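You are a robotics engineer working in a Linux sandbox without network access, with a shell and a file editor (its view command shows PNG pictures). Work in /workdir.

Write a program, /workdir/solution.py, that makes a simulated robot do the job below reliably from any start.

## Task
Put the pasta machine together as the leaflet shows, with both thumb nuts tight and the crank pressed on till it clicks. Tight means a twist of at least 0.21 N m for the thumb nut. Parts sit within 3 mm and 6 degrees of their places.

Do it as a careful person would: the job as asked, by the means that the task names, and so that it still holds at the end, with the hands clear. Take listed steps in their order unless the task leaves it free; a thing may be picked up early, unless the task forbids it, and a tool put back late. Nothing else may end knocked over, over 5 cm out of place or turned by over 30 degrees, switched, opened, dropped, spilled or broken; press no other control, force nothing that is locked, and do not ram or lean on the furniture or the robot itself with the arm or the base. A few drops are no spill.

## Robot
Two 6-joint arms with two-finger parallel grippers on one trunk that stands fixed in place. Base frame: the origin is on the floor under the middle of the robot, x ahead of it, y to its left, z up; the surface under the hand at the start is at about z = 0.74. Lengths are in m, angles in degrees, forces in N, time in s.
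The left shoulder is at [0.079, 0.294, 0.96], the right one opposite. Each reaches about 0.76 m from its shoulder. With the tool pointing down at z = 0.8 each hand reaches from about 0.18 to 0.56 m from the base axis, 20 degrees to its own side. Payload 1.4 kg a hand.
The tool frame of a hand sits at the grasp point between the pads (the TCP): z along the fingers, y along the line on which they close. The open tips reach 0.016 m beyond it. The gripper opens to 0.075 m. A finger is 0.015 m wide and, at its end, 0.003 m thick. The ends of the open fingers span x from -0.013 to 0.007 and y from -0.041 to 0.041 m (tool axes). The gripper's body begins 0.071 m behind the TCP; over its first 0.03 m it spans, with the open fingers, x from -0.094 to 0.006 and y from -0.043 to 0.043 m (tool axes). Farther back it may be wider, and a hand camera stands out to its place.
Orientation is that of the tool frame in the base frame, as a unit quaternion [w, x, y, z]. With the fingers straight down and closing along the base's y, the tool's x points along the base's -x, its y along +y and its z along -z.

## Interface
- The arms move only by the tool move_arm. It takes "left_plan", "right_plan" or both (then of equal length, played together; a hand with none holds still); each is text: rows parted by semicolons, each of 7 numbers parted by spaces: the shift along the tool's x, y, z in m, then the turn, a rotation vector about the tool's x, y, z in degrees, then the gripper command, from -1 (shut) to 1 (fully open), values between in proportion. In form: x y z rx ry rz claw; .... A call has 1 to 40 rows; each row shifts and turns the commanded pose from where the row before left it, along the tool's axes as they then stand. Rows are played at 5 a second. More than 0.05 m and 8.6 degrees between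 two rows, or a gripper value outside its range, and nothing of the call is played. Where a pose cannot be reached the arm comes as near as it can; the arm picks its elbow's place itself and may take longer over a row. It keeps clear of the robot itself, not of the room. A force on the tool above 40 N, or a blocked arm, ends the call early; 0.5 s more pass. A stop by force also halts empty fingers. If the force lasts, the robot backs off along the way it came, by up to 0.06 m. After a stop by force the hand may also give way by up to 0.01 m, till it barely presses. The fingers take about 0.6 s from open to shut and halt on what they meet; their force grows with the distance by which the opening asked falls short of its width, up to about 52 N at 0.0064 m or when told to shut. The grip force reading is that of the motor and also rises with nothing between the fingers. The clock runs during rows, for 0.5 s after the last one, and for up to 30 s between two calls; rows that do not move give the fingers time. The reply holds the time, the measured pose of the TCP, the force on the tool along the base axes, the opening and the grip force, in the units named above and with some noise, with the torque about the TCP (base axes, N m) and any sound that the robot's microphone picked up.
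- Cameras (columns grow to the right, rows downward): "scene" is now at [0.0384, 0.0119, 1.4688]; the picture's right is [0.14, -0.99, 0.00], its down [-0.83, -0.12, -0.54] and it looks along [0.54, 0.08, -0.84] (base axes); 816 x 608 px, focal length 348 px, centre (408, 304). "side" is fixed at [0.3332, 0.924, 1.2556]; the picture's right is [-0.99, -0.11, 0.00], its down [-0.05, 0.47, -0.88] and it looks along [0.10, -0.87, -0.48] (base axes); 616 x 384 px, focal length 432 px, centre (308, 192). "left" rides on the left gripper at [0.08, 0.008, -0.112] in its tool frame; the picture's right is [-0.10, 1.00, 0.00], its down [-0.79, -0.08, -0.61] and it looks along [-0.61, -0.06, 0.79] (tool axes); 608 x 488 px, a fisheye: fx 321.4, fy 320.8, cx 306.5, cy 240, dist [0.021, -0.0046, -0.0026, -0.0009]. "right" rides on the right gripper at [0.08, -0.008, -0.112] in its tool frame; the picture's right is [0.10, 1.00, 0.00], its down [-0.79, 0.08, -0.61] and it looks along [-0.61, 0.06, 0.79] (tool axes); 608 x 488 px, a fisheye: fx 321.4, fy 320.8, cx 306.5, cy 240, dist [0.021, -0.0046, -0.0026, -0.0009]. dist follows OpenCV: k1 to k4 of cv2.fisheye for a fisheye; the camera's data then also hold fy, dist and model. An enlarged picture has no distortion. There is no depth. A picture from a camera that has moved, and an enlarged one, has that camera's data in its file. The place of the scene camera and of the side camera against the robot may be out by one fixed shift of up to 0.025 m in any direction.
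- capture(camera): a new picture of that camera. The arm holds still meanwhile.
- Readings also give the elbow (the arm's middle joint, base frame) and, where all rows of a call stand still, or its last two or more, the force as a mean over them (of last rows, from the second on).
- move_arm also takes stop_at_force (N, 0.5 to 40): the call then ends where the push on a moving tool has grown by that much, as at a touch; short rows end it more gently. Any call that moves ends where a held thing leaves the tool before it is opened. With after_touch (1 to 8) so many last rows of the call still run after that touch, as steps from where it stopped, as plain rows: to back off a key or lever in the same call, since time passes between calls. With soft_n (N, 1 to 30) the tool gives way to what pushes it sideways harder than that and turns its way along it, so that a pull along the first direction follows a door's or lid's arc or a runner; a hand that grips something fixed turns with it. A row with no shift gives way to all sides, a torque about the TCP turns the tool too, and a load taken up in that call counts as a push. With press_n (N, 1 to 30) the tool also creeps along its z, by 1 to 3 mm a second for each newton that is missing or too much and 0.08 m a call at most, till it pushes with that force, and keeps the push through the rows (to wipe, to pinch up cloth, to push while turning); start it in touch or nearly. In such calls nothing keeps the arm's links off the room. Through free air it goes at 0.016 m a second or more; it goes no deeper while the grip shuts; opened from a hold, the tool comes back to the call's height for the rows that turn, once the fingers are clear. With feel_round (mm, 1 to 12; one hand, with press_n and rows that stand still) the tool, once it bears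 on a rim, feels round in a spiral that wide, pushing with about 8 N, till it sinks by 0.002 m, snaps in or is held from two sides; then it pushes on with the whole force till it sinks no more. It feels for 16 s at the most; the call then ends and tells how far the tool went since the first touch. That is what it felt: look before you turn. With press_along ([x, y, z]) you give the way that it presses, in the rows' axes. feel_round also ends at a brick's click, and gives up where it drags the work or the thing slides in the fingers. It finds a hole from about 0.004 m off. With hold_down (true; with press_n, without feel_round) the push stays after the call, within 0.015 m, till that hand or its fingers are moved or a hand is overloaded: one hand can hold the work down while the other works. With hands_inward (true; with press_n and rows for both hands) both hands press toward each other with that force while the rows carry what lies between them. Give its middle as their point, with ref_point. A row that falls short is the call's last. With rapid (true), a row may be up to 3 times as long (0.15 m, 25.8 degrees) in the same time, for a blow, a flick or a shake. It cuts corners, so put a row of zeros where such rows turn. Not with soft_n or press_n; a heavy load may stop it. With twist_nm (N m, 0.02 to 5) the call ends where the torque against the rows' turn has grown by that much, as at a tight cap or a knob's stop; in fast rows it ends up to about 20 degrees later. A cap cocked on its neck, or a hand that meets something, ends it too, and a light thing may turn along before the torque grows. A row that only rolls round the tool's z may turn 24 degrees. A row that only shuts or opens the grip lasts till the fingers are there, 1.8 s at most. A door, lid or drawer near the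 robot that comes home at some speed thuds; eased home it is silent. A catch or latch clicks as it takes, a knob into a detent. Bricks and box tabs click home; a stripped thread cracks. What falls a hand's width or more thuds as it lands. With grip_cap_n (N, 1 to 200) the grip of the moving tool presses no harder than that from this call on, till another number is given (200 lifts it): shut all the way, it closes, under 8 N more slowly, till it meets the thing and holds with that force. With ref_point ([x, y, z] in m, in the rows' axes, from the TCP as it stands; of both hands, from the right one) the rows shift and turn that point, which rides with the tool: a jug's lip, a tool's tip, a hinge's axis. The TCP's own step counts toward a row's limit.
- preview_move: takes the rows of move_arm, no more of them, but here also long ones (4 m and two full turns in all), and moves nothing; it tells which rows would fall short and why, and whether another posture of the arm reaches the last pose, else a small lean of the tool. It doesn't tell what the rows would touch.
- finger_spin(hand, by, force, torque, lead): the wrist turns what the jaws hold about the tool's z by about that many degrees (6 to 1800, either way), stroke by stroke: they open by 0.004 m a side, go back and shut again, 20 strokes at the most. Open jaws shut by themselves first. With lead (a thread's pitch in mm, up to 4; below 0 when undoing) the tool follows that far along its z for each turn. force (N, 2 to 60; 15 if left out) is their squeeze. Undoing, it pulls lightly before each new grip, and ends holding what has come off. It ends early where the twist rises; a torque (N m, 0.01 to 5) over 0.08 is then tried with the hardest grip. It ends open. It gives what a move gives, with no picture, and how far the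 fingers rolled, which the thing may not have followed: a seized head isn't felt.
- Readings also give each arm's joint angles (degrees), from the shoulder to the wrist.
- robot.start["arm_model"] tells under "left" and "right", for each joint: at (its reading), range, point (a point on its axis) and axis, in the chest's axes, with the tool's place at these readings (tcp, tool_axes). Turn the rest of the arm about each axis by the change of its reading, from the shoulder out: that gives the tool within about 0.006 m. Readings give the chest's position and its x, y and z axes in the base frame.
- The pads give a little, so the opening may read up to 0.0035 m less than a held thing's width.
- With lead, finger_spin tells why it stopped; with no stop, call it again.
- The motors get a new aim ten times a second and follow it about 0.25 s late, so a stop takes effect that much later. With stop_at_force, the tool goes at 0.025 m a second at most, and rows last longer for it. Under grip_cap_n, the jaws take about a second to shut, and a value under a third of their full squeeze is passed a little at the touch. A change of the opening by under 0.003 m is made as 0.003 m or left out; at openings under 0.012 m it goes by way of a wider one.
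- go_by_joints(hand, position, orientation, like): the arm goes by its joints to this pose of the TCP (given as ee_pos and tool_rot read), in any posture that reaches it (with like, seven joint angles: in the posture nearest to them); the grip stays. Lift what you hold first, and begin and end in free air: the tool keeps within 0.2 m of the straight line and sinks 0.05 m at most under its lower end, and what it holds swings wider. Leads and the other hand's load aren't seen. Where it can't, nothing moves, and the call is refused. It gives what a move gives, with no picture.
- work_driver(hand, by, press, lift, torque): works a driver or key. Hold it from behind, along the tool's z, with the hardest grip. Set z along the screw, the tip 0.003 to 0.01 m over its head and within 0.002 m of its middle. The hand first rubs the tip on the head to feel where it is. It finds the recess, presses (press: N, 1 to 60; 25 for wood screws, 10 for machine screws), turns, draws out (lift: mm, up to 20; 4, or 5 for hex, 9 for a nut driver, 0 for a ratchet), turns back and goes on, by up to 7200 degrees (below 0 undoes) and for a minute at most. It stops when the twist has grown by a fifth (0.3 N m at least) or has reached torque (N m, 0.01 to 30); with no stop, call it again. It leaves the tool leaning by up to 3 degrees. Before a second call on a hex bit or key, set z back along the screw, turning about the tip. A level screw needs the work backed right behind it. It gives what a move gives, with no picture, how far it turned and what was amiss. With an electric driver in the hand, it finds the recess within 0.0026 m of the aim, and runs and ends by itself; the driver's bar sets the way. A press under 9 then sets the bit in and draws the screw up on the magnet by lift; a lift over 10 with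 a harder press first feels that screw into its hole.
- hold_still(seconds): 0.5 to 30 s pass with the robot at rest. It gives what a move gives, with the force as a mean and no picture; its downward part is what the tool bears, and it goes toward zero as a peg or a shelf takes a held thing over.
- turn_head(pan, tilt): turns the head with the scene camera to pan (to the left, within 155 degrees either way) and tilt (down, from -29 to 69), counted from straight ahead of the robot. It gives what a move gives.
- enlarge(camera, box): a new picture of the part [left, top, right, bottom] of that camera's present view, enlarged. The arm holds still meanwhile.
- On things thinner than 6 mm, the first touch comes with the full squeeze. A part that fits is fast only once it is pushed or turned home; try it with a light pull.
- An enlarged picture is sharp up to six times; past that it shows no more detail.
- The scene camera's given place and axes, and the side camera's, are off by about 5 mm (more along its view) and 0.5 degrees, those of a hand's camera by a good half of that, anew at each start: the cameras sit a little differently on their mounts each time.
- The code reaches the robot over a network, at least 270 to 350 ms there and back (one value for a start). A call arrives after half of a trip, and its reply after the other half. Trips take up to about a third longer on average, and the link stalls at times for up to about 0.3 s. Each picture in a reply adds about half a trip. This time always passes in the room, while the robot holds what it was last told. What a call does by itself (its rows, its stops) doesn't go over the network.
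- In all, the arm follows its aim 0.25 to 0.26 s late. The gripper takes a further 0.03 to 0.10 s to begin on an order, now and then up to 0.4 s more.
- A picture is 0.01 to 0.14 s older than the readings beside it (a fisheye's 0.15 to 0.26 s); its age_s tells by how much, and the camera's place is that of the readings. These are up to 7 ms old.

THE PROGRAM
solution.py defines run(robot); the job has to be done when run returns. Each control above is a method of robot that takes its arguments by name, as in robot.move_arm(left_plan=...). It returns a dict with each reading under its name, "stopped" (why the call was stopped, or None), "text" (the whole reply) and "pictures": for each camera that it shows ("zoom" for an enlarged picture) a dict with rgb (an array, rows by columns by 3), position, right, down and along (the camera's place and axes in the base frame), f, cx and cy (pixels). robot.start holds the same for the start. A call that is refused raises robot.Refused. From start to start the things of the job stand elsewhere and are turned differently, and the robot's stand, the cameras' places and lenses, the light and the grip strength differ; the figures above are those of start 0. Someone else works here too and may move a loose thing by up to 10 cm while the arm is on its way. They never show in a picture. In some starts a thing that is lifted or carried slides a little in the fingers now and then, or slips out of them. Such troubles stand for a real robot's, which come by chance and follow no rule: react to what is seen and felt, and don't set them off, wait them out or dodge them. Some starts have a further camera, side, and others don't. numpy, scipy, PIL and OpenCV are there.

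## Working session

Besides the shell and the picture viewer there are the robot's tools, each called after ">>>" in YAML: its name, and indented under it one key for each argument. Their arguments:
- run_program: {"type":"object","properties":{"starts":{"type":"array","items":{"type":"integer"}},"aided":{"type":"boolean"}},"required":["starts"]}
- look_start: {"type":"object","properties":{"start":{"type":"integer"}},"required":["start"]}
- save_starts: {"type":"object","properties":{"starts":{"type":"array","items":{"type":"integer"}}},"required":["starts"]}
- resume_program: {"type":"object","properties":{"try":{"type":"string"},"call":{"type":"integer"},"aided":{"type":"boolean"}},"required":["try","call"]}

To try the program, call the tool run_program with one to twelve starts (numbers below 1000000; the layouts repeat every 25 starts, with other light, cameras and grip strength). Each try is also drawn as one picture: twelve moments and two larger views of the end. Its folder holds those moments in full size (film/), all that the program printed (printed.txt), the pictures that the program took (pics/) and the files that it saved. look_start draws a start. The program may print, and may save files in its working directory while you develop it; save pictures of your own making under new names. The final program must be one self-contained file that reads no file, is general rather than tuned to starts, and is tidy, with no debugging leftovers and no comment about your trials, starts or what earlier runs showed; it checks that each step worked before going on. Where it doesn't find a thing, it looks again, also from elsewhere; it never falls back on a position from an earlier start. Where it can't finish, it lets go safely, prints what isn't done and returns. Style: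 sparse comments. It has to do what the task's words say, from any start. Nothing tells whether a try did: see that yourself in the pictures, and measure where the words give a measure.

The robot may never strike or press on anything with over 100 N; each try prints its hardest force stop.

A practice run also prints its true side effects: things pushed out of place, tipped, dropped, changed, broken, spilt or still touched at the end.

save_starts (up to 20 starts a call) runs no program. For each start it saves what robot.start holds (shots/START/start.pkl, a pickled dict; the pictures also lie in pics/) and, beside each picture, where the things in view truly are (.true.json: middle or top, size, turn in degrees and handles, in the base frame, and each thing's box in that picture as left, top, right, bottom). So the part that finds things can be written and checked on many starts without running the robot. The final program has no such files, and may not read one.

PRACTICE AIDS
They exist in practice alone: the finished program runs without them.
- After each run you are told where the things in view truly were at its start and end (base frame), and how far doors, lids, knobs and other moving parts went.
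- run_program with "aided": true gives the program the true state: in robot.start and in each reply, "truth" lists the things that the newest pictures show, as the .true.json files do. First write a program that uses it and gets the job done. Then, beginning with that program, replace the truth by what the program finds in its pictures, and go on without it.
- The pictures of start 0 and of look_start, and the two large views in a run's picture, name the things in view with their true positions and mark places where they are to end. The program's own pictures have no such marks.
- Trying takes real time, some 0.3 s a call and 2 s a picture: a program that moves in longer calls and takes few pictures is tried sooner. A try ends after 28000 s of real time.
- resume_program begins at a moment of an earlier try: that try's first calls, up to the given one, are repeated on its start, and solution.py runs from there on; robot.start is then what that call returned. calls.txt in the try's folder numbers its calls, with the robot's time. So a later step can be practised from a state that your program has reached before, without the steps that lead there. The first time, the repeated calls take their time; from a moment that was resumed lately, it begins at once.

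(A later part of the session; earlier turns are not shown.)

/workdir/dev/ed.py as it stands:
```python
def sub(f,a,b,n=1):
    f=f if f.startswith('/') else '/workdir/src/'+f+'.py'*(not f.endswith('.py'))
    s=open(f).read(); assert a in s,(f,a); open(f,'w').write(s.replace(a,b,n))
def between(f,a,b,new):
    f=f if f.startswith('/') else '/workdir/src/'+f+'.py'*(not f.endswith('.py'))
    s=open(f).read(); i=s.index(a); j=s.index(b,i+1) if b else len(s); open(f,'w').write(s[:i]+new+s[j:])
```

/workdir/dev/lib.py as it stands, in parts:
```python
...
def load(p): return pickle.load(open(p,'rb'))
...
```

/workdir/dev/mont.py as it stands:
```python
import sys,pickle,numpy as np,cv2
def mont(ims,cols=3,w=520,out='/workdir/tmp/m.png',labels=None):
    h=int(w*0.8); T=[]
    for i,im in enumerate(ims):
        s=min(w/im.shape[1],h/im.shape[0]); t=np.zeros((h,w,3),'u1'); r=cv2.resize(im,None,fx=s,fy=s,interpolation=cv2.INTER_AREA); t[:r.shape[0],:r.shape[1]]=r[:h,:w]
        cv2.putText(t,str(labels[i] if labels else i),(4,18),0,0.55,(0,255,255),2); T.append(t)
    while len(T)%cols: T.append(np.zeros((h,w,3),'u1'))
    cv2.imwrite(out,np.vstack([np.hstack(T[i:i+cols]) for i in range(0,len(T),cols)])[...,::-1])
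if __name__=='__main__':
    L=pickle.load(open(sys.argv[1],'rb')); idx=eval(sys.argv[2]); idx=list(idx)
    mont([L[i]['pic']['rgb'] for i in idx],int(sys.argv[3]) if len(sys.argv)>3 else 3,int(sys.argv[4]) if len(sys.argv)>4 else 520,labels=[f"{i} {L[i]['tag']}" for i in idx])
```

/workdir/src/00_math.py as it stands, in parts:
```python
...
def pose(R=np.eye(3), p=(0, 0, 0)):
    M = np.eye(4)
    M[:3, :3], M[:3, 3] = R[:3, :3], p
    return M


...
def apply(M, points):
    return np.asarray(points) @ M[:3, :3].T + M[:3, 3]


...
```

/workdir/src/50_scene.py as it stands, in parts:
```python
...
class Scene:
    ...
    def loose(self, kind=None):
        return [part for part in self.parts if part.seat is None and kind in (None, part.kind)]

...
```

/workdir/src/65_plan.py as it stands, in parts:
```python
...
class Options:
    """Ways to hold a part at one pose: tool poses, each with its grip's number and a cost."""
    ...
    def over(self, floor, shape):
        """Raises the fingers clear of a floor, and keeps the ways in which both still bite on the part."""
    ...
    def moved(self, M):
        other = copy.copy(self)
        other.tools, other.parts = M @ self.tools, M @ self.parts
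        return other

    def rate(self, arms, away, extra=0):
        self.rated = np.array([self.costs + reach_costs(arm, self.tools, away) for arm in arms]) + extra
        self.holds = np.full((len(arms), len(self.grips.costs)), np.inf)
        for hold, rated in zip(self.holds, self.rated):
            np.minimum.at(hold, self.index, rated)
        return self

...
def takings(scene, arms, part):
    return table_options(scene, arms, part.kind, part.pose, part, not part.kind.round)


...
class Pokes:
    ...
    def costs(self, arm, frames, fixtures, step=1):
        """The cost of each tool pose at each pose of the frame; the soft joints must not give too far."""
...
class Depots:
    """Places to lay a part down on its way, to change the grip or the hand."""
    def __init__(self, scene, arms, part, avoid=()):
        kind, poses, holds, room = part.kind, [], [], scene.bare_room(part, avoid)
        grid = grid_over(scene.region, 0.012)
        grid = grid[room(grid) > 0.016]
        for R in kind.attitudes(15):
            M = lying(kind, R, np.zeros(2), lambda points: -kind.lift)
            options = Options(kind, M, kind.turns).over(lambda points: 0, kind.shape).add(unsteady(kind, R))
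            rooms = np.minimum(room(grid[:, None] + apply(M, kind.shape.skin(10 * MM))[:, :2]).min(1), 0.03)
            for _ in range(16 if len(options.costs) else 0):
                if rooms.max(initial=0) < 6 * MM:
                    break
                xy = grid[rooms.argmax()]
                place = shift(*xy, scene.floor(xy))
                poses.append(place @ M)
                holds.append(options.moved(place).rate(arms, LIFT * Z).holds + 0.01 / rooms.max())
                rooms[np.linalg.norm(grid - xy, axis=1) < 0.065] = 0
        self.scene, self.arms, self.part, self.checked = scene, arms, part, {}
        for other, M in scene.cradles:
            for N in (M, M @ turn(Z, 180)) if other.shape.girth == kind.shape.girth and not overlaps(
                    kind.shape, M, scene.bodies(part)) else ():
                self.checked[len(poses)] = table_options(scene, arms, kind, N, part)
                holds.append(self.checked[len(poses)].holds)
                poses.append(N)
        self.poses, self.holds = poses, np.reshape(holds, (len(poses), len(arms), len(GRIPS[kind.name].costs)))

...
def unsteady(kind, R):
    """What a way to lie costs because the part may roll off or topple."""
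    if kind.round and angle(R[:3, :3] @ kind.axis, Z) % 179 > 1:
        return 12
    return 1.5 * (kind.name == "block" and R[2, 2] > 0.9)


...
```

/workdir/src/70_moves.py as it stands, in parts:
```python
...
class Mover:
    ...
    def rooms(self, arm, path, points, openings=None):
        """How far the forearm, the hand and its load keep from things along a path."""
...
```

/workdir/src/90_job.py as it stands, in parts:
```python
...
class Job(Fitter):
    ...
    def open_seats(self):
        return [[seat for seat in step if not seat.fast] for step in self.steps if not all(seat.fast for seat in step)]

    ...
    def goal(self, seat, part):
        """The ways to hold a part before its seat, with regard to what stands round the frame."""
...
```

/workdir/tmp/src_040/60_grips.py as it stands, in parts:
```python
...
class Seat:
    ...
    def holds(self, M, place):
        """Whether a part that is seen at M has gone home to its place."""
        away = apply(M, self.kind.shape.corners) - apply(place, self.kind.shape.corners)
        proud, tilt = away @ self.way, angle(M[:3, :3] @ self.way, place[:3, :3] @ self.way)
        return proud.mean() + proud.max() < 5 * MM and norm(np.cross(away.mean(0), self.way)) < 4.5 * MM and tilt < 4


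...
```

```bash
cd /workdir; cat dev/fakesim.py; cat src/67_stand.py
```

```text
"""kinematic stand-in for the robot with stubbed vision: catches logic errors offline. usage: fakesim.py layout main"""
import lib, traceback
from lib import *
cv2.setNumThreads(1); Linkage.STIFFNESS=Linkage.STIFFNESS*1e6; Arm.STICK=Arm.PLAY=0
class Sim:
    class Refused(Exception): pass
    def __init__(s,n):
        s.start=load(f'/workdir/shots/{n}/start.pkl'); s.truth=load(f'/workdir/data/scene{n}.pkl'); s.r={k:v for k,v in s.start.items() if k!='pictures'}
        s.L={h:Linkage(s.start,h) for h in('left','right')}; s.q={h:s.L[h].from_listed(s.start[h+'_joint angles']) for h in s.L}; s.held={}; s.gap={h:.075 for h in s.L}; s.n=0; s.t=0
        s.frame=Part(KINDS['frame'],s.truth.frame); s.things=[s.frame]+s.truth.parts; s.cmd={h:s.L[h].forward(s.q[h]) for h in s.L}; s.worst=[]
    def out(s,**k):
        s.n+=1
        for h,L in s.L.items():
            T=L.forward(s.q[h]); a=np.zeros(7); a[L.LISTED]=s.q[h]*L.signs+L.zeros
            s.r.update({h+'_ee_pos':T[:3,3],h+'_tool_rot':np.roll(Rotation.from_matrix(T[:3,:3]).as_quat(),1),h+'_joint angles':a,h+'_finger_gap':s.gap[h]})
        return {**s.r,'stopped':None,'text':'','time':s.t,**k}
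    def move_arm(s,**k):
        extra={}
        for h,L in s.L.items():
            rows=[np.array(r.split(),float) for r in k.get(h+'_plan','').split(';') if r.strip()]; assert len(rows)<=40; s.t+=.2*len(rows)+.4
            for r in rows:
                assert norm(r[:3])<=.05*(1+2*k.get('rapid',0)) and norm(r[3:6])<=8.6*(1+2*k.get('rapid',0)), r
                s.cmd[h]=s.cmd[h]@twist(np.r_[r[:3],np.radians(r[3:6])]); q,m=L.inverse(s.cmd[h])
                if m<-.5: extra['out of reach']=1; print('REACH',s.n,q); s.cmd[h]=L.forward(s.q[h]); break
                if 'stop_at_force' in k or 'press_n' in k or s.contact(h,q): continue
                s.q[h]=q; T=s.cmd[h]; want=(r[6]+1)/2*.075
                if h in s.held:
                    p,rel=s.held[h]; old=p.pose; p.pose=old if hasattr(p,"fixed") else T@rel
                    if p is s.frame:
                        p.pose=levelled(p.pose)
                        for o in s.things[1:]:
                            if FRAME.bound.distance(apply(inv(old),[o.middle]))[0]<0: o.pose=p.pose@inv(old)@o.pose
                    if want>s.gap[h]+.001:
                        del s.held[h]; s.gap[h]=want; P=apply(p.pose,p.kind.shape.skin()); dz=(P[:,2]-s.truth.floor(P,.004)).min()
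                        if p is not s.frame and dz<.002: p.pose=shift(0,0,-dz+p.kind.lift*(dz>0))@p.pose
                        if p.kind.name=='crank' and dz>.01: p.pose=pose(s.frame.pose,p.pose[:3,3])
                    continue
                for p in s.things[::-1] if want<s.gap[h] else ():
                    if p is not s.frame and not p.kind.round and p.kind.shape.bound.distance(apply(inv(p.pose),[apply(T,[0,0,.01])]))[0]<.004:
                        ax=[a for a in (*p.pose[:3,:3].T,*-p.pose[:3,:3].T)]; a=max(ax,key=lambda a:a@T[:3,1]); c=apply(T,[0,0,.01]); p.pose=shift(c)@swing(a,T[:3,1])@shift(-c)@p.pose
                    P=apply(inv(T)@p.pose,p.kind.shape.skin(2*MM)); P=P[(np.abs(P[:,0])<.007)&(P[:,2]<.016)&(P[:,2]>-.02)&(np.abs(P[:,1])<s.gap[h]/2)]
                    if len(P) and np.ptp(P[:,1])>want: s.gap[h]=np.ptp(P[:,1])-.001; s.held[h]=(p,shift(0,-(P[:,1].max()+P[:,1].min())/2,0)@inv(T)@p.pose); break
                else: s.gap[h]=want
        return s.out(**extra)
    def contact(s,h,q): return False
    def hold_still(s,seconds): s.t+=seconds; return s.out()
    def finger_spin(s,hand,**k): s.held.pop(hand,0); s.gap[hand]+=.008; return s.out(stopped='twist',text='the twist rose')
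    def capture(s,camera): return s.out(pictures={camera:s.start['pictures'][camera]})
    def enlarge(s,camera,box): return s.out(pictures={'zoom':s.start['pictures'][camera]})
def install(sim,job):
    def nearest(view,shape,M):
        W=np.eye(4)
        for a in job.arms:
            if gap(view.pose,inv(a.pose)@a.camera_at(a.q))[0]<1e-4: W=inv(a.pose)
        c=[(norm(apply(W,p.middle)-apply(M,shape.middle)),i) for i,p in enumerate(sim.things) if p.kind.shape is shape or (p is sim.frame and shape.solids[0] is FRAME.solids[0])]; d,i=min(c); p=sim.things[i]
        return Fit(p.kind.nearest(W@p.pose,M),.8,90,.8) if d<.02 else Fit(M,.1,9,.1)
    lib.refine=lib.fit=lambda view,shape,M,*a,**k: nearest(view,shape,M)
    lib.agreement=lambda *a: .9
    def search(view,kind,count,region,floor,known,tilt=8,hints=(),trust=None):
        return [(.8,p.pose) for p in sim.things if p.kind is kind and within(region,p.middle) and not overlaps(kind.shape,p.pose,known) and in_sight([STAND],view.pose[:3,3],apply(p.pose,kind.shape.skin())).mean()>.6]
    lib.search=search; lib.stitch=lambda link,c: link.picture('scene')
    def bench(sc,p):
        for k in('frame','eye','white','bench','region','mats','fixtures'): setattr(sc,k,getattr(sim.truth,k))
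        return True
    Scene.find_bench=bench
    def table(sc,view,arms):
        sc.cloth=sim.truth.cloth; g=2*MM; ax=np.arange(-.7,.7,g); c=sc.region.mean(0); P=np.stack(np.meshgrid(c[0]+ax,c[1]+ax,[MAT_Z]),-1)[:,:,0]
        step=cv2.morphologyEx(np.float32(sc.floor(P)),cv2.MORPH_GRADIENT,np.ones((3,3)))>MM; bare=np.uint8(within(sc.outline((-.005,.04),.04),P)&~step)
        for q in [*sc.cloth,*(apply(M,[x,0,0]) for k,M in sc.cradles for x in(-.075,0,.075) if k.lift)]: cv2.circle(bare,[int(v) for v in (q[:2]-P[0,0,:2])/g],6,0,-1)
        sc.bare=(bare>0,P[0,0,:2],g)
    Scene.map_table=table; Mover.balance=lambda *a:None
    Approach.thread=lambda s: s.advance((s.seat.stop,)) and None
    Arm.twist=lambda s: .5*-s.pose[2,2]
    bear=Arm.bear
    def bear2(s,q,force,rows=2): job.link.clicks+=norm(force)>25; return bear(s,q,force,rows)
    Arm.bear=bear2
    adv=Approach.advance
    Approach.advance=lambda s,*legs,**k: adv(s,*[(max(l[0],s.seat.stop*(s.seat.kind.name=='crank')),*l[1:]) for l in legs],**k)
    low=Approach.lower
    def lower(s):
        p=sim.held[s.arm.name][0]; p.pose=sim.frame.pose@s.seat.pose; p.fixed=True; low(s)
    Approach.lower=lower
    rake=Handler.rake
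    def rake2(s,arm,part,T,stroke):
        p=min(sim.things[1:],key=lambda p:norm(p.middle-part.middle)); p.pose=shift(stroke)@p.pose; lib.note('RAKE',part.kind.name,arm.name,lean_of(T),stroke); rake(s,arm,part,T,stroke)
    Handler.rake=rake2
    lib.identify=lambda *a,**k:(0,None)
    tight=Fitter.tighten
    def tighten(s,seat):
        p=min(sim.things[1:],key=lambda p:norm(p.middle-seat.part.middle)); p.pose=sim.frame.pose@seat.pose; p.fixed=True; tight(s,seat)
    Fitter.tighten=tighten
def go(n,main,verbose=1):
    import harness
    sim=Sim(n); job=getattr(lib,'Job',Handler)(sim); install(sim,job); lib.show=lib.show_survey=lib.mark=lambda *a,**k:None
    log=open(f'/workdir/tmp/fake{n}.txt','w'); lib.note=lambda *a:(log.write(f'{sim.n} '+' '.join(map(harness.fmt,a))+'\n'),log.flush()); t=time.time()
    g=dict(vars(lib)); g['job']=job; g['sim']=sim
    try: exec(main,g)
    except Exception: print(n,traceback.format_exc()[-900:])
    job.link.robot=None; pickle.dump(job,open(f'/workdir/tmp/fake{n}.pkl','wb'))
    print(n,'calls',sim.n,'simtime',round(sim.t),'cpu',round(time.time()-t),'fitted',len(job.scene.fitted()),flush=True)
def _go(n): go(n,sys.argv[2] if len(sys.argv)>2 else 'job.assemble()')
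if __name__=='__main__':
    from multiprocessing import Pool
    Pool(2,maxtasksperchild=1).map(_go,eval(sys.argv[1]),1)
# ---------------------------------------------------------------- where the frame should stand

def rated_steps():
    """The leaflet's steps, each seat with the ways to hold its part when all parts before it are in."""
    steps, bodies = leaflet_steps(), [(FRAME, UPRIGHT)]
    for step in steps:
        for seat in step:
            seat.options = seat_options(seat, bodies + [(s.kind.shape, s.pose) for s in step if s is not seat])
        bodies += [(seat.kind.shape, seat.pose) for seat in step]
    return steps


MACHINE = [(FRAME, UPRIGHT), *((seat.kind.shape, seat.pose) for step in leaflet_steps() for seat in step)]
PRESSES = Pokes([(124.3, SLOTS[1], LOW_AXLE)], -32 * X, MACHINE)
BRACES = Pokes([(x, y, 156) for x in PLATES for y in SLOTS], -22 * Z, MACHINE)
NUDGES = {seat.label: Pokes([seat.pose[:3, 3] / MM - 7 * X], 6 * X, MACHINE[:-3], 19 * MM)
          for step in leaflet_steps() for seat in step if seat.kind.name == "gear"}


def pressing_costs(arms, frames, fixtures):
    """For each pose of the frame and each arm, the cost of pressing the crank on while the other arm holds it down."""
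    presses = np.array([PRESSES.costs(arm, frames, fixtures, len(PRESSES.tools) // 70).min(1) for arm in arms])
    braces = np.array([BRACES.costs(arm, frames, fixtures, len(BRACES.tools) // 40).min(1) for arm in arms])
    return np.minimum(presses, 60) + np.minimum(braces[::-1], 10)


def standing_costs(scene, arms, seats, poses):
    """How well each pose of the frame suits the seats that are still empty."""
    total, parts = pressing_costs(arms, poses, scene.fixtures).min(0), scene.loose()
    bare = copy.copy(scene)
    bare.frame = None
    for part in parts:
        local = np.einsum("nji,nj->ni", poses[:, :3, :3], part.middle - poses[:, :3, 3])
        tall = Box((-57, 87), (-78, 85), (-9, 170), RED).distance(local)
        total += 12 * (1 - ramp(tall, 0.04, 0.11)) ** 2
    for seat in seats:
        part, options = next((p for p in parts if p.kind is seat.kind), None), seat.options
        supply = np.full((len(arms), len(options.grips.costs)), RELAY + (15 if seat.kind.round else 3))
        if part:
            parts.remove(part)
            supply = np.minimum(supply, takings(bare, arms, part).holds)
        best = np.full(len(poses), 100.0)
        for arm, offered in zip(arms, supply):
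            costs = options.costs + offered[options.index]
            order = np.argsort(costs)
            unlike = np.unique(np.round(options.tools[order, :3, 0:3:2] * 4).reshape(-1, 6), axis=0, return_index=True)[1]
            few = order[np.sort(unlike)[:36]]
            tools, away = poses[:, None] @ options.tools[few], poses[:, None, :3, :3] @ seat.run_up
            rated = costs[few] + reach_costs(arm, tools, away)
            reached = np.isfinite(rated)
            for (shape, M), (centre, radius) in itertools.product(scene.fixtures, BALLS):
                places = ((tools @ np.r_[centre, 1])[..., :3] + away)[reached]
                rated[reached] += room_costs(shape.distance(apply(inv(M), places)) - radius, 0.02)
            best = np.minimum(best, rated.min(1))
        total += best
    return total


class Slides:
    """A grid of poses for the frame on the table, and the cheapest way to slide it to each."""

    STEP, TURN, SIZE, HOME = 15 * MM, 15, (27, 17, 24), (20, 8, 0)
    HOLDS = np.array([G for x in PLATES for G, _, _ in grips_at((x, MID_Y, 113), X, 12, (0, -22, 22), {0: 0}, both=True)])

    def __init__(self, scene, arms):
        self.scene, self.arms = scene, arms
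        cells = np.indices(self.SIZE).reshape(3, -1).T
        self.poses, n = self.pose_at(cells), len(cells)
        self.home = np.ravel_multi_index(self.HOME, self.SIZE)
        self.obstacles = self.outlines()
        self.room = self.room_at(self.poses)
        free = np.flatnonzero(self.room > min(6 * MM, self.room[self.home] - 2 * MM))
        tight = 4 * (1 - ramp(self.room, 0, 0.022)) ** 2
        links = []
        fitted = points_round([(part.kind.shape, part.seat) for part in scene.fitted()], 0.11 * Z)
        for layer, (arm, G) in enumerate(itertools.product(arms, self.HOLDS), 1):
            costs = np.full(n, np.inf)
            if clearance(G[None], 0.012, 0.034, fitted)[0] > MM:
                costs[free] = reach_costs(arm, self.poses[free] @ G, LIFT * Z) / 8 + tight[free] + lean_of(G) / 300
            held = np.flatnonzero(np.isfinite(costs))
            links += [(held, layer * n + held, np.full(len(held), 2.0)), (layer * n + held, held, np.full(len(held), 0.01))]
            for move in np.vstack([np.eye(3), -np.eye(3)]).astype(int):
                onward = np.ravel_multi_index((cells[held] + move).T, self.SIZE, mode=("clip", "clip", "wrap"))
                ok = np.isfinite(costs[onward]) & (onward != held)
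                links.append((layer * n + held[ok], layer * n + onward[ok], (0.06 + costs[onward[ok]]) * (1 + abs(move[2]))))
        sources, targets, costs = map(np.concatenate, zip(*links))
        graph = coo_matrix((costs, (sources, targets)), shape=[(layer + 1) * n] * 2).tocsr()
        costs, self.before = csgraph.dijkstra(graph, indices=self.home, return_predecessors=True)
        self.costs, self.coarse = costs[:n], np.all((cells - self.HOME)[:, :2] % 2 == 0, axis=1)

    def pose_at(self, cells):
        steps = cells - np.array(self.HOME)
        poses = spin(2, steps[:, 2] * self.TURN) @ pose(self.scene.frame)
        poses[:, :3, 3] = self.scene.frame[:3, 3] + steps[:, :2] * self.STEP @ self.scene.bench[:3, :2].T
        return poses

    def outlines(self):
        scene, bench = self.scene, self.scene.bench
        near = min(apply(inv(bench) @ M, SHAPES["mat"].corners)[:, 0].min() for M in scene.mats) - 0.04
        edge = apply(bench, np.linspace((near, -1, 0), (near, 1, 0), 200))
        things = gather([*scene.fixtures, *(part.body for part in scene.loose())], scene.frame[:3, 3], 0, 0.55, scene.cloth)
        points = np.vstack([edge, things[things[:, 2] < TABLE_Z + 0.17],
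                            *(apply(M, SHAPES["mat"].skin(10 * MM)) for M in scene.mats)])[:, :2]
        return points[np.unique(np.round(points / 0.008), axis=0, return_index=True)[1]]

    def room_at(self, poses):
        points = self.obstacles[np.all(np.abs(self.obstacles - poses[:, :2, 3].mean(0)) < 0.42, axis=1)]
        room = []
        for M in np.array_split(np.float32(poses), len(poses) // 200 + 1):
            x, y = (M[:, :2, :2].transpose(0, 2, 1) @ (np.float32(points.T) - M[:, :2, 3:])).transpose(1, 0, 2)
            room.append(np.maximum(np.abs(x) - FRAME.hi[0], np.abs(y) - FRAME.hi[1]).min(1))
        return np.concatenate(room)

    def best(self, seats):
        cells = np.flatnonzero(np.isfinite(self.costs) & self.coarse)
        costs = standing_costs(self.scene, self.arms, seats, self.poses[cells]) + 0.6 * self.costs[cells]
        costs += 6 * (1 - ramp(self.room[cells], 0, 0.03))
        costs -= 4 * (cells == self.home)
        note("stand", costs[cells == self.home], costs.min(), self.costs[cells[costs.argmin()]], self.poses[cells[costs.argmin()]][:2, 3], heading(self.poses[cells[costs.argmin()]][:3, 0]))  #dev
        return cells[costs.argmin()]

    def legs(self, cell):
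        """The way to a cell as pulls, each with an arm, its hold on the frame, and the frame's poses."""
        nodes, n = [cell], len(self.poses)
        while nodes[-1] != self.home:
            nodes.append(self.before[nodes[-1]])
        for layer, group in itertools.groupby(nodes[::-1], lambda node: node // n):
            if layer:
                arm, hold = divmod(layer - 1, len(self.HOLDS))
                yield self.arms[arm], self.HOLDS[hold], self.poses[np.array(list(group)) % n]
```

```bash
cd /workdir/dev; time python3 fakesim.py "[3,16]" "job.assemble(); job.retire()" | uniq -c; tail -5 ../tmp/fake3.txt; tail -5 ../tmp/fake16.txt
```

```text
     12 Setback: no way to fit the back crank side block.
      1 3 calls 325 simtime 422 cpu 67 fitted 11
     12 Setback: no way to fit the back gear side block.
      1 16 calls 335 simtime 436 cpu 75 fitted 11
323 SETBACK no way to fit the back crank side block
324 stand [30.69] 30.69 0 [0.33 0.19] -98.57
324 SETBACK no way to fit the back crank side block
325 stand [30.69] 30.69 0 [0.33 0.19] -98.57
325 SETBACK no way to fit the back crank side block
333 SETBACK no way to fit the back gear side block
334 stand [29.07] 29.07 0 [0.34 0.19] -91.95
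334 SETBACK no way to fit the back gear side block
335 stand [29.07] 29.07 0 [0.34 0.19] -91.95
335 SETBACK no way to fit the back gear side block
real	1m23.140s
user	2m32.487s
sys	0m0.410s
```

```bash
cd /workdir; cat > /tmp/a.py <<'E'
from lib import *
for n in (3,16):
    job=load(f'/workdir/tmp/fake{n}.pkl'); sc=job.scene
    part=sc.loose(KINDS['block'])[0]; print(n,part.middle,np.round(part.pose[:3,:3],2).tolist())
    G=GRIPS['block']
    def desc(i):
        T=G.tools[i]; cl='X' if abs(T[0,1])>.9 else 'Y'
        return f'{i}:{cl} z={np.round(T[:3,2],2).tolist()} x={np.round(T[:3,0],2).tolist()} tip={np.round(apply(T,[0,0,.016])/MM,1).tolist()}'
    st=takings(sc,job.arms,part)
    for i in np.flatnonzero(np.isfinite(st.holds.min(0))): print(' start',desc(i),st.holds[:,i].round(1))
    for seat in job.open_seats()[0]:
        g=job.goal(seat,part)
        for i in np.unique(seat.options.index): 
            if abs(G.tools[i][0,1])>.9: print(' goal',seat.label,desc(i),seat.options.costs[seat.options.index==i].round(1),g.holds[:,i].round(1))
    D=Depots(sc,job.arms,part)
    for name,k in (('zup',2),('xup',0),('yup',1)):
      for sgn in (1,-1):
        m=[sgn*M[2,k]>.9 for M in D.poses]
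        if any(m):
            h=D.holds[m].min((0,1)); print(name,sgn,[(int(i),round(float(h[i]),1)) for i in np.flatnonzero(np.isfinite(h))])
E
./py /tmp/a.py
```

```text
3 [ 0.2027 -0.1133  0.751 ] [[-0.17, 0.02, -0.99], [-0.99, -0.0, 0.17], [0.0, 1.0, 0.02]]
 start 94:X z=[0.0, 0.97, 0.26] x=[0.0, -0.26, 0.97] tip=[0.0, 3.9, 6.0] [1.6 1.5]
 start 95:X z=[0.0, 0.97, 0.26] x=[0.0, -0.26, 0.97] tip=[0.0, 1.9, 5.5] [1.6 1.5]
 start 96:X z=[0.0, 0.87, 0.5] x=[0.0, -0.5, 0.87] tip=[0.0, 6.1, 8.5] [inf 1.3]
 start 97:X z=[0.0, 0.87, 0.5] x=[0.0, -0.5, 0.87] tip=[0.0, 3.5, 7.0] [5.9 1.3]
 start 98:X z=[0.0, 0.87, 0.5] x=[0.0, -0.5, 0.87] tip=[0.0, 1.7, 6.0] [5.3 1.9]
 goal back crank side block 72:X z=[0.0, 0.0, -1.0] x=[-0.0, 1.0, 0.0] tip=[0.0, 0.0, -2.0] [1.1 1.1] [1.1 inf]
 goal back crank side block 73:X z=[0.0, 0.0, -1.0] x=[-0.0, 1.0, 0.0] tip=[0.0, 0.0, 1.0] [1.1 1.1] [1.1 inf]
 goal back crank side block 74:X z=[0.0, 0.0, -1.0] x=[-0.0, 1.0, 0.0] tip=[0.0, 0.0, 3.0] [1.3 1.3] [1.3 inf]
 goal back crank side block 75:X z=[0.0, 0.26, -0.97] x=[-0.0, 0.97, 0.26] tip=[0.0, 1.8, -1.8] [1.3 1.3] [inf 1.6]
 goal back crank side block 76:X z=[0.0, 0.26, -0.97] x=[-0.0, 0.97, 0.26] tip=[0.0, 1.0, 1.1] [1.4 1.4] [inf 1.8]
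 goal back crank side block 77:X z=[0.0, 0.26, -0.97] x=[-0.0, 0.97, 0.26] tip=[0.0, 0.5, 3.1] [1.6 1.6] [inf 1.9]
 goal back crank side block 78:X z=[0.0, 0.5, -0.87] x=[-0.0, 0.87, 0.5] tip=[0.0, 3.5, -1.1] [2.4 1.7] [inf 2.4]
 goal back crank side block 79:X z=[0.0, 0.5, -0.87] x=[-0.0, 0.87, 0.5] tip=[0.0, 2.0, 1.5] [1.9 1.9] [inf 1.9]
 goal back crank side block 80:X z=[0.0, 0.5, -0.87] x=[-0.0, 0.87, 0.5] tip=[0.0, 1.0, 3.3] [2.5 2.5] [inf 2.5]
 goal back crank side block 81:X z=[0.0, 0.71, -0.71] x=[-0.0, 0.71, 0.71] tip=[0.0, 4.9, 0.1] [2.5] [inf inf]
 goal back crank side block 82:X z=[0.0, 0.71, -0.71] x=[-0.0, 0.71, 0.71] tip=[0.0, 2.8, 2.2] [2.6] [inf inf]
 goal back crank side block 83:X z=[0.0, 0.71, -0.71] x=[-0.0, 0.71, 0.71] tip=[0.0, 1.4, 3.6] [3.2] [inf inf]
 goal back crank side block 84:X z=[0.0, 0.87, -0.5] x=[-0.0, 0.5, 0.87] tip=[0.0, 6.1, 1.5] [3.5] [inf inf]
 goal back crank side block 85:X z=[0.0, 0.87, -0.5] x=[-0.0, 0.5, 0.87] tip=[0.0, 3.5, 3.0] [3.7] [inf inf]
 goal back crank side block 86:X z=[0.0, 0.87, -0.5] x=[-0.0, 0.5, 0.87] tip=[0.0, 1.7, 4.0] [4.3] [inf inf]
 goal back crank side block 132:X z=[0.0, -0.87, -0.5] x=[0.0, 0.5, -0.87] tip=[0.0, -6.1, 1.5] [3.1 3.1] [inf inf]
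 goal back crank side block 133:X z=[0.0, -0.87, -0.5] x=[0.0, 0.5, -0.87] tip=[0.0, -3.5, 3.0] [3.2 3.2] [inf inf]
 goal back crank side block 134:X z=[0.0, -0.87, -0.5] x=[0.0, 0.5, -0.87] tip=[0.0, -1.7, 4.0] [3.8 3.8] [inf inf]
 goal back crank side block 135:X z=[0.0, -0.71, -0.71] x=[0.0, 0.71, -0.71] tip=[0.0, -4.9, 0.1] [2.3 2.3] [inf inf]
 goal back crank side block 136:X z=[0.0, -0.71, -0.71] x=[0.0, 0.71, -0.71] tip=[0.0, -2.8, 2.2] [2.2 2.2] [4.7 4.7]
 goal back crank side block 137:X z=[0.0, -0.71, -0.71] x=[0.0, 0.71, -0.71] tip=[0.0, -1.4, 3.6] [2.8 2.8] [4.7 4.7]
 goal back crank side block 138:X z=[0.0, -0.5, -0.87] x=[0.0, 0.87, -0.5] tip=[0.0, -3.5, -1.1] [1.4 1.4] [1.4 1.4]
 goal back crank side block 139:X z=[0.0, -0.5, -0.87] x=[0.0, 0.87, -0.5] tip=[0.0, -2.0, 1.5] [1.5 1.5] [1.5 1.5]
 goal back crank side block 140:X z=[0.0, -0.5, -0.87] x=[0.0, 0.87, -0.5] tip=[0.0, -1.0, 3.3] [2.1 2.1] [2.1 2.1]
 goal back crank side block 141:X z=[0.0, -0.26, -0.97] x=[0.0, 0.97, -0.26] tip=[0.0, -1.8, -1.8] [1.2 1.2] [1.2 3.3]
 goal back crank side block 142:X z=[0.0, -0.26, -0.97] x=[0.0, 0.97, -0.26] tip=[0.0, -1.0, 1.1] [1.2 1.2] [1.2 3.8]
 goal back crank side block 143:X z=[0.0, -0.26, -0.97] x=[0.0, 0.97, -0.26] tip=[0.0, -0.5, 3.1] [1.5 1.5] [1.5 4.3]
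zup 1 [(0, 1.8), (1, 2.0), (2, 2.6), (3, 2.0), (4, 2.2), (5, 2.8), (6, 2.4), (7, 2.6), (8, 3.2), (11, 5.6), (63, 3.1), (64, 3.3), (65, 3.9), (66, 2.4), (67, 2.6), (68, 3.2), (69, 2.0), (70, 2.2), (71, 2.8), (72, 2.3), (73, 2.5), (74, 3.1), (75, 2.5), (76, 2.7), (77, 3.3), (78, 2.9), (79, 3.1), (80, 3.7), (135, 3.6), (136, 3.8), (137, 4.4), (138, 2.9), (139, 3.1), (140, 3.7), (141, 2.5), (142, 2.7), (143, 3.3)]
zup -1 [(28, 6.2), (29, 4.3), (30, 6.3), (31, 2.7), (32, 2.0), (33, 4.4), (34, 1.3), (35, 1.3), (36, 2.3), (37, 0.6), (38, 1.1), (39, 4.6), (40, 1.4), (41, 1.3), (43, 3.0), (44, 2.2), (100, 4.8), (101, 3.7), (102, 5.1), (103, 2.4), (104, 2.2), (105, 3.5), (106, 1.3), (107, 1.8), (108, 1.8), (109, 1.0), (110, 1.6), (111, 3.6), (112, 1.4), (113, 1.8), (114, 5.5), (115, 2.6), (116, 2.3)]
xup -1 [(9, 3.4), (10, 1.9), (11, 2.4), (12, 1.7), (13, 1.1), (14, 1.7), (15, 0.8), (16, 0.7), (17, 1.3), (18, 0.3), (19, 0.5), (20, 1.1), (21, 0.8), (22, 0.7), (23, 1.3), (24, 1.9), (25, 1.1), (26, 1.7), (45, 3.4), (46, 1.9), (47, 2.4), (48, 1.7), (49, 1.1), (50, 1.7), (51, 0.8), (52, 0.7), (53, 1.3), (54, 0.3), (55, 0.5), (56, 1.1), (57, 0.8), (58, 0.7), (59, 1.3), (60, 1.9), (61, 1.1), (62, 1.7)]
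yup 1 [(81, 2.5), (82, 2.3), (83, 2.9), (84, 1.5), (85, 1.6), (86, 2.2), (87, 1.0), (88, 1.2), (89, 1.8), (90, 0.8), (91, 1.0), (92, 1.6), (93, 1.0), (94, 1.2), (95, 1.8), (96, 1.6), (97, 1.6), (98, 2.2), (117, 2.5), (118, 2.3), (119, 2.9), (120, 1.5), (121, 1.6), (122, 2.2), (123, 1.0), (124, 1.2), (125, 1.8), (126, 0.8), (127, 1.0), (128, 1.6), (129, 1.0), (130, 1.2), (131, 1.8), (132, 1.6), (133, 1.6), (134, 2.2)]
16 [0.2779 0.0132 0.7509] [[-1.0, -0.01, -0.06], [-0.06, -0.01, 1.0], [-0.01, 1.0, 0.01]]
 start 89:X z=[0.0, 0.97, -0.26] x=[-0.0, 0.26, 0.97] tip=[0.0, 1.9, 4.5] [9.7 inf]
 start 90:X z=[0.0, 1.0, -0.0] x=[-0.0, 0.0, 1.0] tip=[0.0, 7.0, 5.0] [ 8.8 11.7]
 start 91:X z=[0.0, 1.0, -0.0] x=[-0.0, 0.0, 1.0] tip=[0.0, 4.0, 5.0] [ 8.6 11.5]
 start 92:X z=[0.0, 1.0, -0.0] x=[-0.0, 0.0, 1.0] tip=[0.0, 2.0, 5.0] [ 9.2 12.1]
 start 93:X z=[0.0, 0.97, 0.26] x=[0.0, -0.26, 0.97] tip=[0.0, 6.8, 6.8] [5.7 7.3]
 start 94:X z=[0.0, 0.97, 0.26] x=[0.0, -0.26, 0.97] tip=[0.0, 3.9, 6.0] [4.4 7.5]
 start 95:X z=[0.0, 0.97, 0.26] x=[0.0, -0.26, 0.97] tip=[0.0, 1.9, 5.5] [5.  8.1]
 start 96:X z=[0.0, 0.87, 0.5] x=[0.0, -0.5, 0.87] tip=[0.0, 6.1, 8.5] [5.7 6.6]
 start 97:X z=[0.0, 0.87, 0.5] x=[0.0, -0.5, 0.87] tip=[0.0, 3.5, 7.0] [6.  6.4]
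 start 98:X z=[0.0, 0.87, 0.5] x=[0.0, -0.5, 0.87] tip=[0.0, 1.7, 6.0] [6.9 6.9]
 start 120:X z=[0.0, -0.87, 0.5] x=[0.0, -0.5, -0.87] tip=[0.0, -6.1, 8.5] [inf 1.2]
 start 121:X z=[0.0, -0.87, 0.5] x=[0.0, -0.5, -0.87] tip=[0.0, -3.5, 7.0] [inf 1.3]
 start 122:X z=[0.0, -0.87, 0.5] x=[0.0, -0.5, -0.87] tip=[0.0, -1.7, 6.0] [inf 1.9]
 start 125:X z=[0.0, -0.97, 0.26] x=[0.0, -0.26, -0.97] tip=[0.0, -1.9, 5.5] [ inf 10.8]
 goal back gear side block 72:X z=[0.0, 0.0, -1.0] x=[-0.0, 1.0, 0.0] tip=[0.0, 0.0, -2.0] [1.1 1.1] [1.1 inf]
 goal back gear side block 73:X z=[0.0, 0.0, -1.0] x=[-0.0, 1.0, 0.0] tip=[0.0, 0.0, 1.0] [1.1 1.1] [1.1 inf]
 goal back gear side block 74:X z=[0.0, 0.0, -1.0] x=[-0.0, 1.0, 0.0] tip=[0.0, 0.0, 3.0] [1.3 1.3] [1.3 inf]
 goal back gear side block 75:X z=[0.0, 0.26, -0.97] x=[-0.0, 0.97, 0.26] tip=[0.0, 1.8, -1.8] [1.3 1.3] [4.6 inf]
 goal back gear side block 76:X z=[0.0, 0.26, -0.97] x=[-0.0, 0.97, 0.26] tip=[0.0, 1.0, 1.1] [1.4 1.4] [5.1 inf]
 goal back gear side block 77:X z=[0.0, 0.26, -0.97] x=[-0.0, 0.97, 0.26] tip=[0.0, 0.5, 3.1] [1.6 1.6] [5.6 inf]
 goal back gear side block 78:X z=[0.0, 0.5, -0.87] x=[-0.0, 0.87, 0.5] tip=[0.0, 3.5, -1.1] [2.4 1.7] [inf inf]
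 goal back gear side block 79:X z=[0.0, 0.5, -0.87] x=[-0.0, 0.87, 0.5] tip=[0.0, 2.0, 1.5] [1.9 1.9] [inf inf]
 goal back gear side block 80:X z=[0.0, 0.5, -0.87] x=[-0.0, 0.87, 0.5] tip=[0.0, 1.0, 3.3] [2.5 2.5] [inf inf]
 goal back gear side block 81:X z=[0.0, 0.71, -0.71] x=[-0.0, 0.71, 0.71] tip=[0.0, 4.9, 0.1] [2.5] [inf inf]
 goal back gear side block 82:X z=[0.0, 0.71, -0.71] x=[-0.0, 0.71, 0.71] tip=[0.0, 2.8, 2.2] [2.6] [inf inf]
 goal back gear side block 83:X z=[0.0, 0.71, -0.71] x=[-0.0, 0.71, 0.71] tip=[0.0, 1.4, 3.6] [3.2] [inf inf]
 goal back gear side block 84:X z=[0.0, 0.87, -0.5] x=[-0.0, 0.5, 0.87] tip=[0.0, 6.1, 1.5] [3.7] [inf inf]
 goal back gear side block 85:X z=[0.0, 0.87, -0.5] x=[-0.0, 0.5, 0.87] tip=[0.0, 3.5, 3.0] [3.7] [inf inf]
 goal back gear side block 86:X z=[0.0, 0.87, -0.5] x=[-0.0, 0.5, 0.87] tip=[0.0, 1.7, 4.0] [4.3] [inf inf]
 goal back gear side block 132:X z=[0.0, -0.87, -0.5] x=[0.0, 0.5, -0.87] tip=[0.0, -6.1, 1.5] [3.1 3.1] [inf inf]
 goal back gear side block 133:X z=[0.0, -0.87, -0.5] x=[0.0, 0.5, -0.87] tip=[0.0, -3.5, 3.0] [3.2 3.2] [inf inf]
 goal back gear side block 134:X z=[0.0, -0.87, -0.5] x=[0.0, 0.5, -0.87] tip=[0.0, -1.7, 4.0] [3.8 3.8] [inf inf]
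 goal back gear side block 135:X z=[0.0, -0.71, -0.71] x=[0.0, 0.71, -0.71] tip=[0.0, -4.9, 0.1] [2.3 2.3] [2.3 inf]
 goal back gear side block 136:X z=[0.0, -0.71, -0.71] x=[0.0, 0.71, -0.71] tip=[0.0, -2.8, 2.2] [2.2 2.2] [2.2 inf]
 goal back gear side block 137:X z=[0.0, -0.71, -0.71] x=[0.0, 0.71, -0.71] tip=[0.0, -1.4, 3.6] [2.8 2.8] [2.8 inf]
 goal back gear side block 138:X z=[0.0, -0.5, -0.87] x=[0.0, 0.87, -0.5] tip=[0.0, -3.5, -1.1] [1.4 1.4] [1.4 inf]
 goal back gear side block 139:X z=[0.0, -0.5, -0.87] x=[0.0, 0.87, -0.5] tip=[0.0, -2.0, 1.5] [1.5 1.5] [1.5 inf]
 goal back gear side block 140:X z=[0.0, -0.5, -0.87] x=[0.0, 0.87, -0.5] tip=[0.0, -1.0, 3.3] [2.1 2.1] [2.1 inf]
 goal back gear side block 141:X z=[0.0, -0.26, -0.97] x=[0.0, 0.97, -0.26] tip=[0.0, -1.8, -1.8] [1.2 1.2] [1.2 inf]
 goal back gear side block 142:X z=[0.0, -0.26, -0.97] x=[0.0, 0.97, -0.26] tip=[0.0, -1.0, 1.1] [1.2 1.2] [1.2 inf]
 goal back gear side block 143:X z=[0.0, -0.26, -0.97] x=[0.0, 0.97, -0.26] tip=[0.0, -0.5, 3.1] [1.5 1.5] [1.5 inf]
zup 1 [(0, 1.8), (1, 2.0), (2, 2.6), (3, 2.0), (4, 2.2), (5, 2.8), (6, 2.4), (7, 2.6), (8, 3.2), (11, 5.6), (63, 3.1), (64, 3.3), (65, 3.9), (66, 2.4), (67, 2.6), (68, 3.2), (69, 2.0), (70, 2.2), (71, 2.8), (72, 2.3), (73, 2.5), (74, 3.1), (75, 2.5), (76, 2.7), (77, 3.3), (78, 2.9), (79, 3.1), (80, 3.7), (135, 3.6), (136, 3.8), (137, 4.4), (138, 2.9), (139, 3.1), (140, 3.7), (141, 2.5), (142, 2.7), (143, 3.3)]
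zup -1 [(28, 6.2), (29, 4.3), (30, 6.3), (31, 2.7), (32, 2.0), (33, 4.4), (34, 1.3), (35, 1.3), (36, 2.3), (37, 0.6), (38, 1.1), (39, 4.6), (40, 1.4), (41, 1.3), (43, 3.0), (44, 2.2), (100, 4.8), (101, 3.7), (102, 5.1), (103, 2.4), (104, 2.2), (105, 3.5), (106, 1.3), (107, 1.8), (108, 1.8), (109, 1.0), (110, 1.6), (111, 3.6), (112, 1.4), (113, 1.8), (114, 5.5), (115, 2.6), (116, 2.3)]
xup -1 [(9, 3.4), (10, 1.9), (11, 2.4), (12, 1.7), (13, 1.1), (14, 1.7), (15, 0.8), (16, 0.7), (17, 1.3), (18, 0.3), (19, 0.5), (20, 1.1), (21, 0.8), (22, 0.7), (23, 1.3), (24, 1.9), (25, 1.1), (26, 1.7), (45, 3.4), (46, 1.9), (47, 2.4), (48, 1.7), (49, 1.1), (50, 1.7), (51, 0.8), (52, 0.7), (53, 1.3), (54, 0.3), (55, 0.5), (56, 1.1), (57, 0.8), (58, 0.7), (59, 1.3), (60, 1.9), (61, 1.1), (62, 1.7)]
yup 1 [(81, 2.5), (82, 2.3), (83, 2.9), (84, 1.5), (85, 1.6), (86, 2.2), (87, 1.0), (88, 1.2), (89, 1.8), (90, 0.8), (91, 1.0), (92, 1.6), (93, 1.0), (94, 1.2), (95, 1.8), (96, 1.6), (97, 1.6), (98, 2.2), (117, 2.5), (118, 2.3), (119, 2.9), (120, 1.5), (121, 1.6), (122, 2.2), (123, 1.0), (124, 1.2), (125, 1.8), (126, 0.8), (127, 1.0), (128, 1.6), (129, 1.0), (130, 1.2), (131, 1.8), (132, 1.6), (133, 1.6), (134, 2.2)]
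```

```bash
cd /workdir/dev; cat > /tmp/e.py <<'E'
from ed import *
sub('65_plan','''            options = Options(kind, M, kind.turns).over(lambda points: 0, kind.shape).add(unsteady(kind, R))
''','''            options = Options(kind, M, kind.turns).add(unsteady(kind, R))
''')
sub('65_plan','''holds.append(options.moved(place).rate(arms, LIFT * Z).holds + 0.01 / rooms.max())''','''holds.append(options.moved(place).over(scene.floor, kind.shape).rate(arms, LIFT * Z).holds + 0.01 / rooms.max())''')
E
../py /tmp/e.py; time python3 fakesim.py "[3,16]" "job.assemble(); job.retire()" | uniq -c; grep -a "plan.*block" ../tmp/fake3.txt ../tmp/fake16.txt
```

```text
      1 3 calls 596 simtime 824 cpu 44 fitted 19
      1 16 calls 603 simtime 830 cpu 48 fitted 19
../tmp/fake3.txt:250 plan front gear side block [0.20 -0.11 0.75] 27.46 (0 94) True
../tmp/fake3.txt:263 plan front gear side block [0.37 0.42 0.76] 16.43 (0 81) True
../tmp/fake3.txt:277 plan front gear side block [0.43 0.43 0.76] 1.02 (0 1) False
../tmp/fake3.txt:297 plan back gear side block [0.28 -0.01 0.76] 1.03 (0 1) False
../tmp/fake3.txt:317 plan front crank side block [0.28 -0.14 0.76] 1.61 (0 1) False
../tmp/fake3.txt:337 plan back crank side block [0.42 -0.12 0.76] 2.24 (1 75) False
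../tmp/fake16.txt:259 plan front gear side block [0.28 0.01 0.75] 26.48 (0 93) True
../tmp/fake16.txt:272 plan front gear side block [0.33 0.42 0.76] 16.40 (0 81) True
../tmp/fake16.txt:285 plan front gear side block [0.40 0.44 0.76] 1.02 (0 1) False
../tmp/fake16.txt:305 plan back gear side block [0.42 0.00 0.75] 1.14 (0 1) False
../tmp/fake16.txt:325 plan front crank side block [0.44 -0.14 0.76] 1.90 (1 70) False
../tmp/fake16.txt:346 plan back crank side block [0.46 -0.26 0.76] 2.50 (1 138) False
real	0m55.359s
user	1m40.214s
sys	0m1.019s
```

```bash
cd /workdir/dev; (python3 fakesim.py "[0,1,2,5,6,8,9,10,11,12,14,15,17,20,21,22,24]" "job.assemble(); job.retire()" > ../tmp/fakeall.txt 2>&1 &) ; cd ..; grep -an "SETBACK\|MARK" runs/040_start50/log.txt | cut -c1-150
```

```text
21:36 MARK calibrated t=87 real=188 cpu=41
40:61 MARK calibrated t=136 real=225 cpu=44
52:81 MARK pulled t=181 real=264 cpu=48
60:95 MARK pulled t=213 real=289 cpu=51
69:109 SETBACK the frame sticks
80:134 MARK pulled t=304 real=395 cpu=79
89:142 MARK taken t=324 real=424 cpu=88
97:148 MARK hover t=338 real=443 cpu=92
108:159 MARK lower back roller t=358 real=467 cpu=94
116:170 MARK taken t=377 real=485 cpu=98
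124:178 MARK hover t=387 real=496 cpu=98
135:189 MARK lower front roller t=406 real=519 cpu=100
143:200 MARK taken t=425 real=533 cpu=101
151:208 MARK hover t=441 real=555 cpu=104
161:219 MARK lower back gear t=459 real=578 cpu=106
169:227 MARK taken t=475 real=593 cpu=108
177:237 MARK hover t=493 real=617 cpu=111
186:247 MARK lower front gear t=509 real=638 cpu=112
194:260 MARK taken t=532 real=661 cpu=116
202:268 MARK hover t=549 real=681 cpu=118
211:277 MARK upper back roller t=562 real=699 cpu=119
219:291 MARK taken t=584 real=719 cpu=123
227:299 MARK hover t=597 real=734 cpu=125
236:308 MARK upper front roller t=612 real=755 cpu=128
244:316 MARK taken t=626 real=767 cpu=129
252:326 MARK hover t=644 real=787 cpu=132
261:335 MARK upper back gear t=660 real=809 cpu=134
269:343 MARK taken t=676 real=822 cpu=136
277:351 MARK hover t=692 real=840 cpu=139
285:359 MARK upper front gear t=706 real=858 cpu=141
293:371 MARK taken t=724 real=875 cpu=142
301:378 MARK hover t=735 real=886 cpu=143
310:387 MARK back crank side block t=748 real=903 cpu=144
319:401 MARK taken t=774 real=924 cpu=145
327:410 MARK hover t=784 real=937 cpu=146
339:422 MARK front gear side block t=803 real=964 cpu=147
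347:429 MARK taken t=815 real=974 cpu=148
350:431 SETBACK the right arm was stopped: stopped in row 4 (right hand): the held thing left the tool; the commanded pose is now the measured one
351:431 SETBACK the block has slipped out of the hand
361:455 MARK taken t=866 real=1033 cpu=167
365:462 MARK laid t=880 real=1046 cpu=167
373:472 MARK taken t=892 real=1057 cpu=168
381:481 MARK hover t=905 real=1071 cpu=169
392:492 MARK back gear side block t=923 real=1098 cpu=170
400:501 MARK taken t=940 real=1112 cpu=172
408:509 MARK hover t=953 real=1126 cpu=173
439:537 MARK front crank side block t=1000 real=1199 cpu=176
447:548 MARK taken t=1016 real=1212 cpu=177
455:556 MARK hover t=1027 real=1224 cpu=178
464:565 MARK gear side keeper t=1041 real=1244 cpu=179
472:577 MARK taken t=1059 real=1262 cpu=181
476:586 MARK laid t=1074 real=1274 cpu=181
482:597 SETBACK the keeper was not gripped
492:620 MARK taken t=1136 real=1341 cpu=201
495:622 SETBACK the right arm was stopped: stopped in row 5 (right hand): the held thing left the tool; the commanded pose is now the measured one
496:622 SETBACK the keeper has slipped out of the hand
501:635 SETBACK the right arm was stopped: something is in its way
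511:658 MARK taken t=1221 real=1439 cpu=233
514:660 SETBACK the right arm was stopped: stopped in row 4 (right hand): the held thing left the tool; the commanded pose is now the measured one
515:660 SETBACK the keeper has slipped out of the hand
521:674 SETBACK the keeper lies otherwise than planned for
529:693 SETBACK the keeper was not gripped
537:712 SETBACK the right arm was stopped: stopped in row 4 (right hand): the held thing left the tool; the commanded pose is now the measured one
538:712 SETBACK the keeper has slipped out of the hand
548:734 MARK taken t=1387 real=1636 cpu=299
556:743 MARK hover t=1400 real=1651 cpu=300
564:751 MARK crank side keeper t=1412 real=1671 cpu=301
573:761 MARK taken t=1434 real=1686 cpu=301
581:768 MARK hover t=1444 real=1698 cpu=303
584:774 MARK crank side nut t=1454 real=1712 cpu=303
658:890 MARK tightened t=1696 real=2072 cpu=305
667:901 MARK taken t=1716 real=2087 cpu=306
675:908 MARK hover t=1729 real=2104 cpu=307
678:914 MARK gear side nut t=1739 real=2121 cpu=308
755:1038 MARK tightened t=1997 real=2548 cpu=310
776:1090 MARK taken t=2082 real=2636 cpu=314
784:1099 MARK hover t=2095 real=2653 cpu=315
793:1108 MARK feed table t=2109 real=2680 cpu=317
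801:1123 MARK taken t=2131 real=2700 cpu=318
809:1133 MARK hover t=2149 real=2723 cpu=320
831:1153 MARK guard t=2183 real=2809 cpu=322
832:1153 SETBACK no way to fit the crank
843:1174 MARK taken t=2233 real=2867 cpu=348
847:1181 MARK laid t=2252 real=2888 cpu=350
852:1186 SETBACK the crank lies otherwise than planned for
862:1210 MARK taken t=2330 real=2969 cpu=376
870:1217 MARK hover t=2351 real=3002 cpu=388
881:1228 MARK crank t=2378 real=3075 cpu=395
896:1254 MARK end t=2436 real=3167 cpu=397
```

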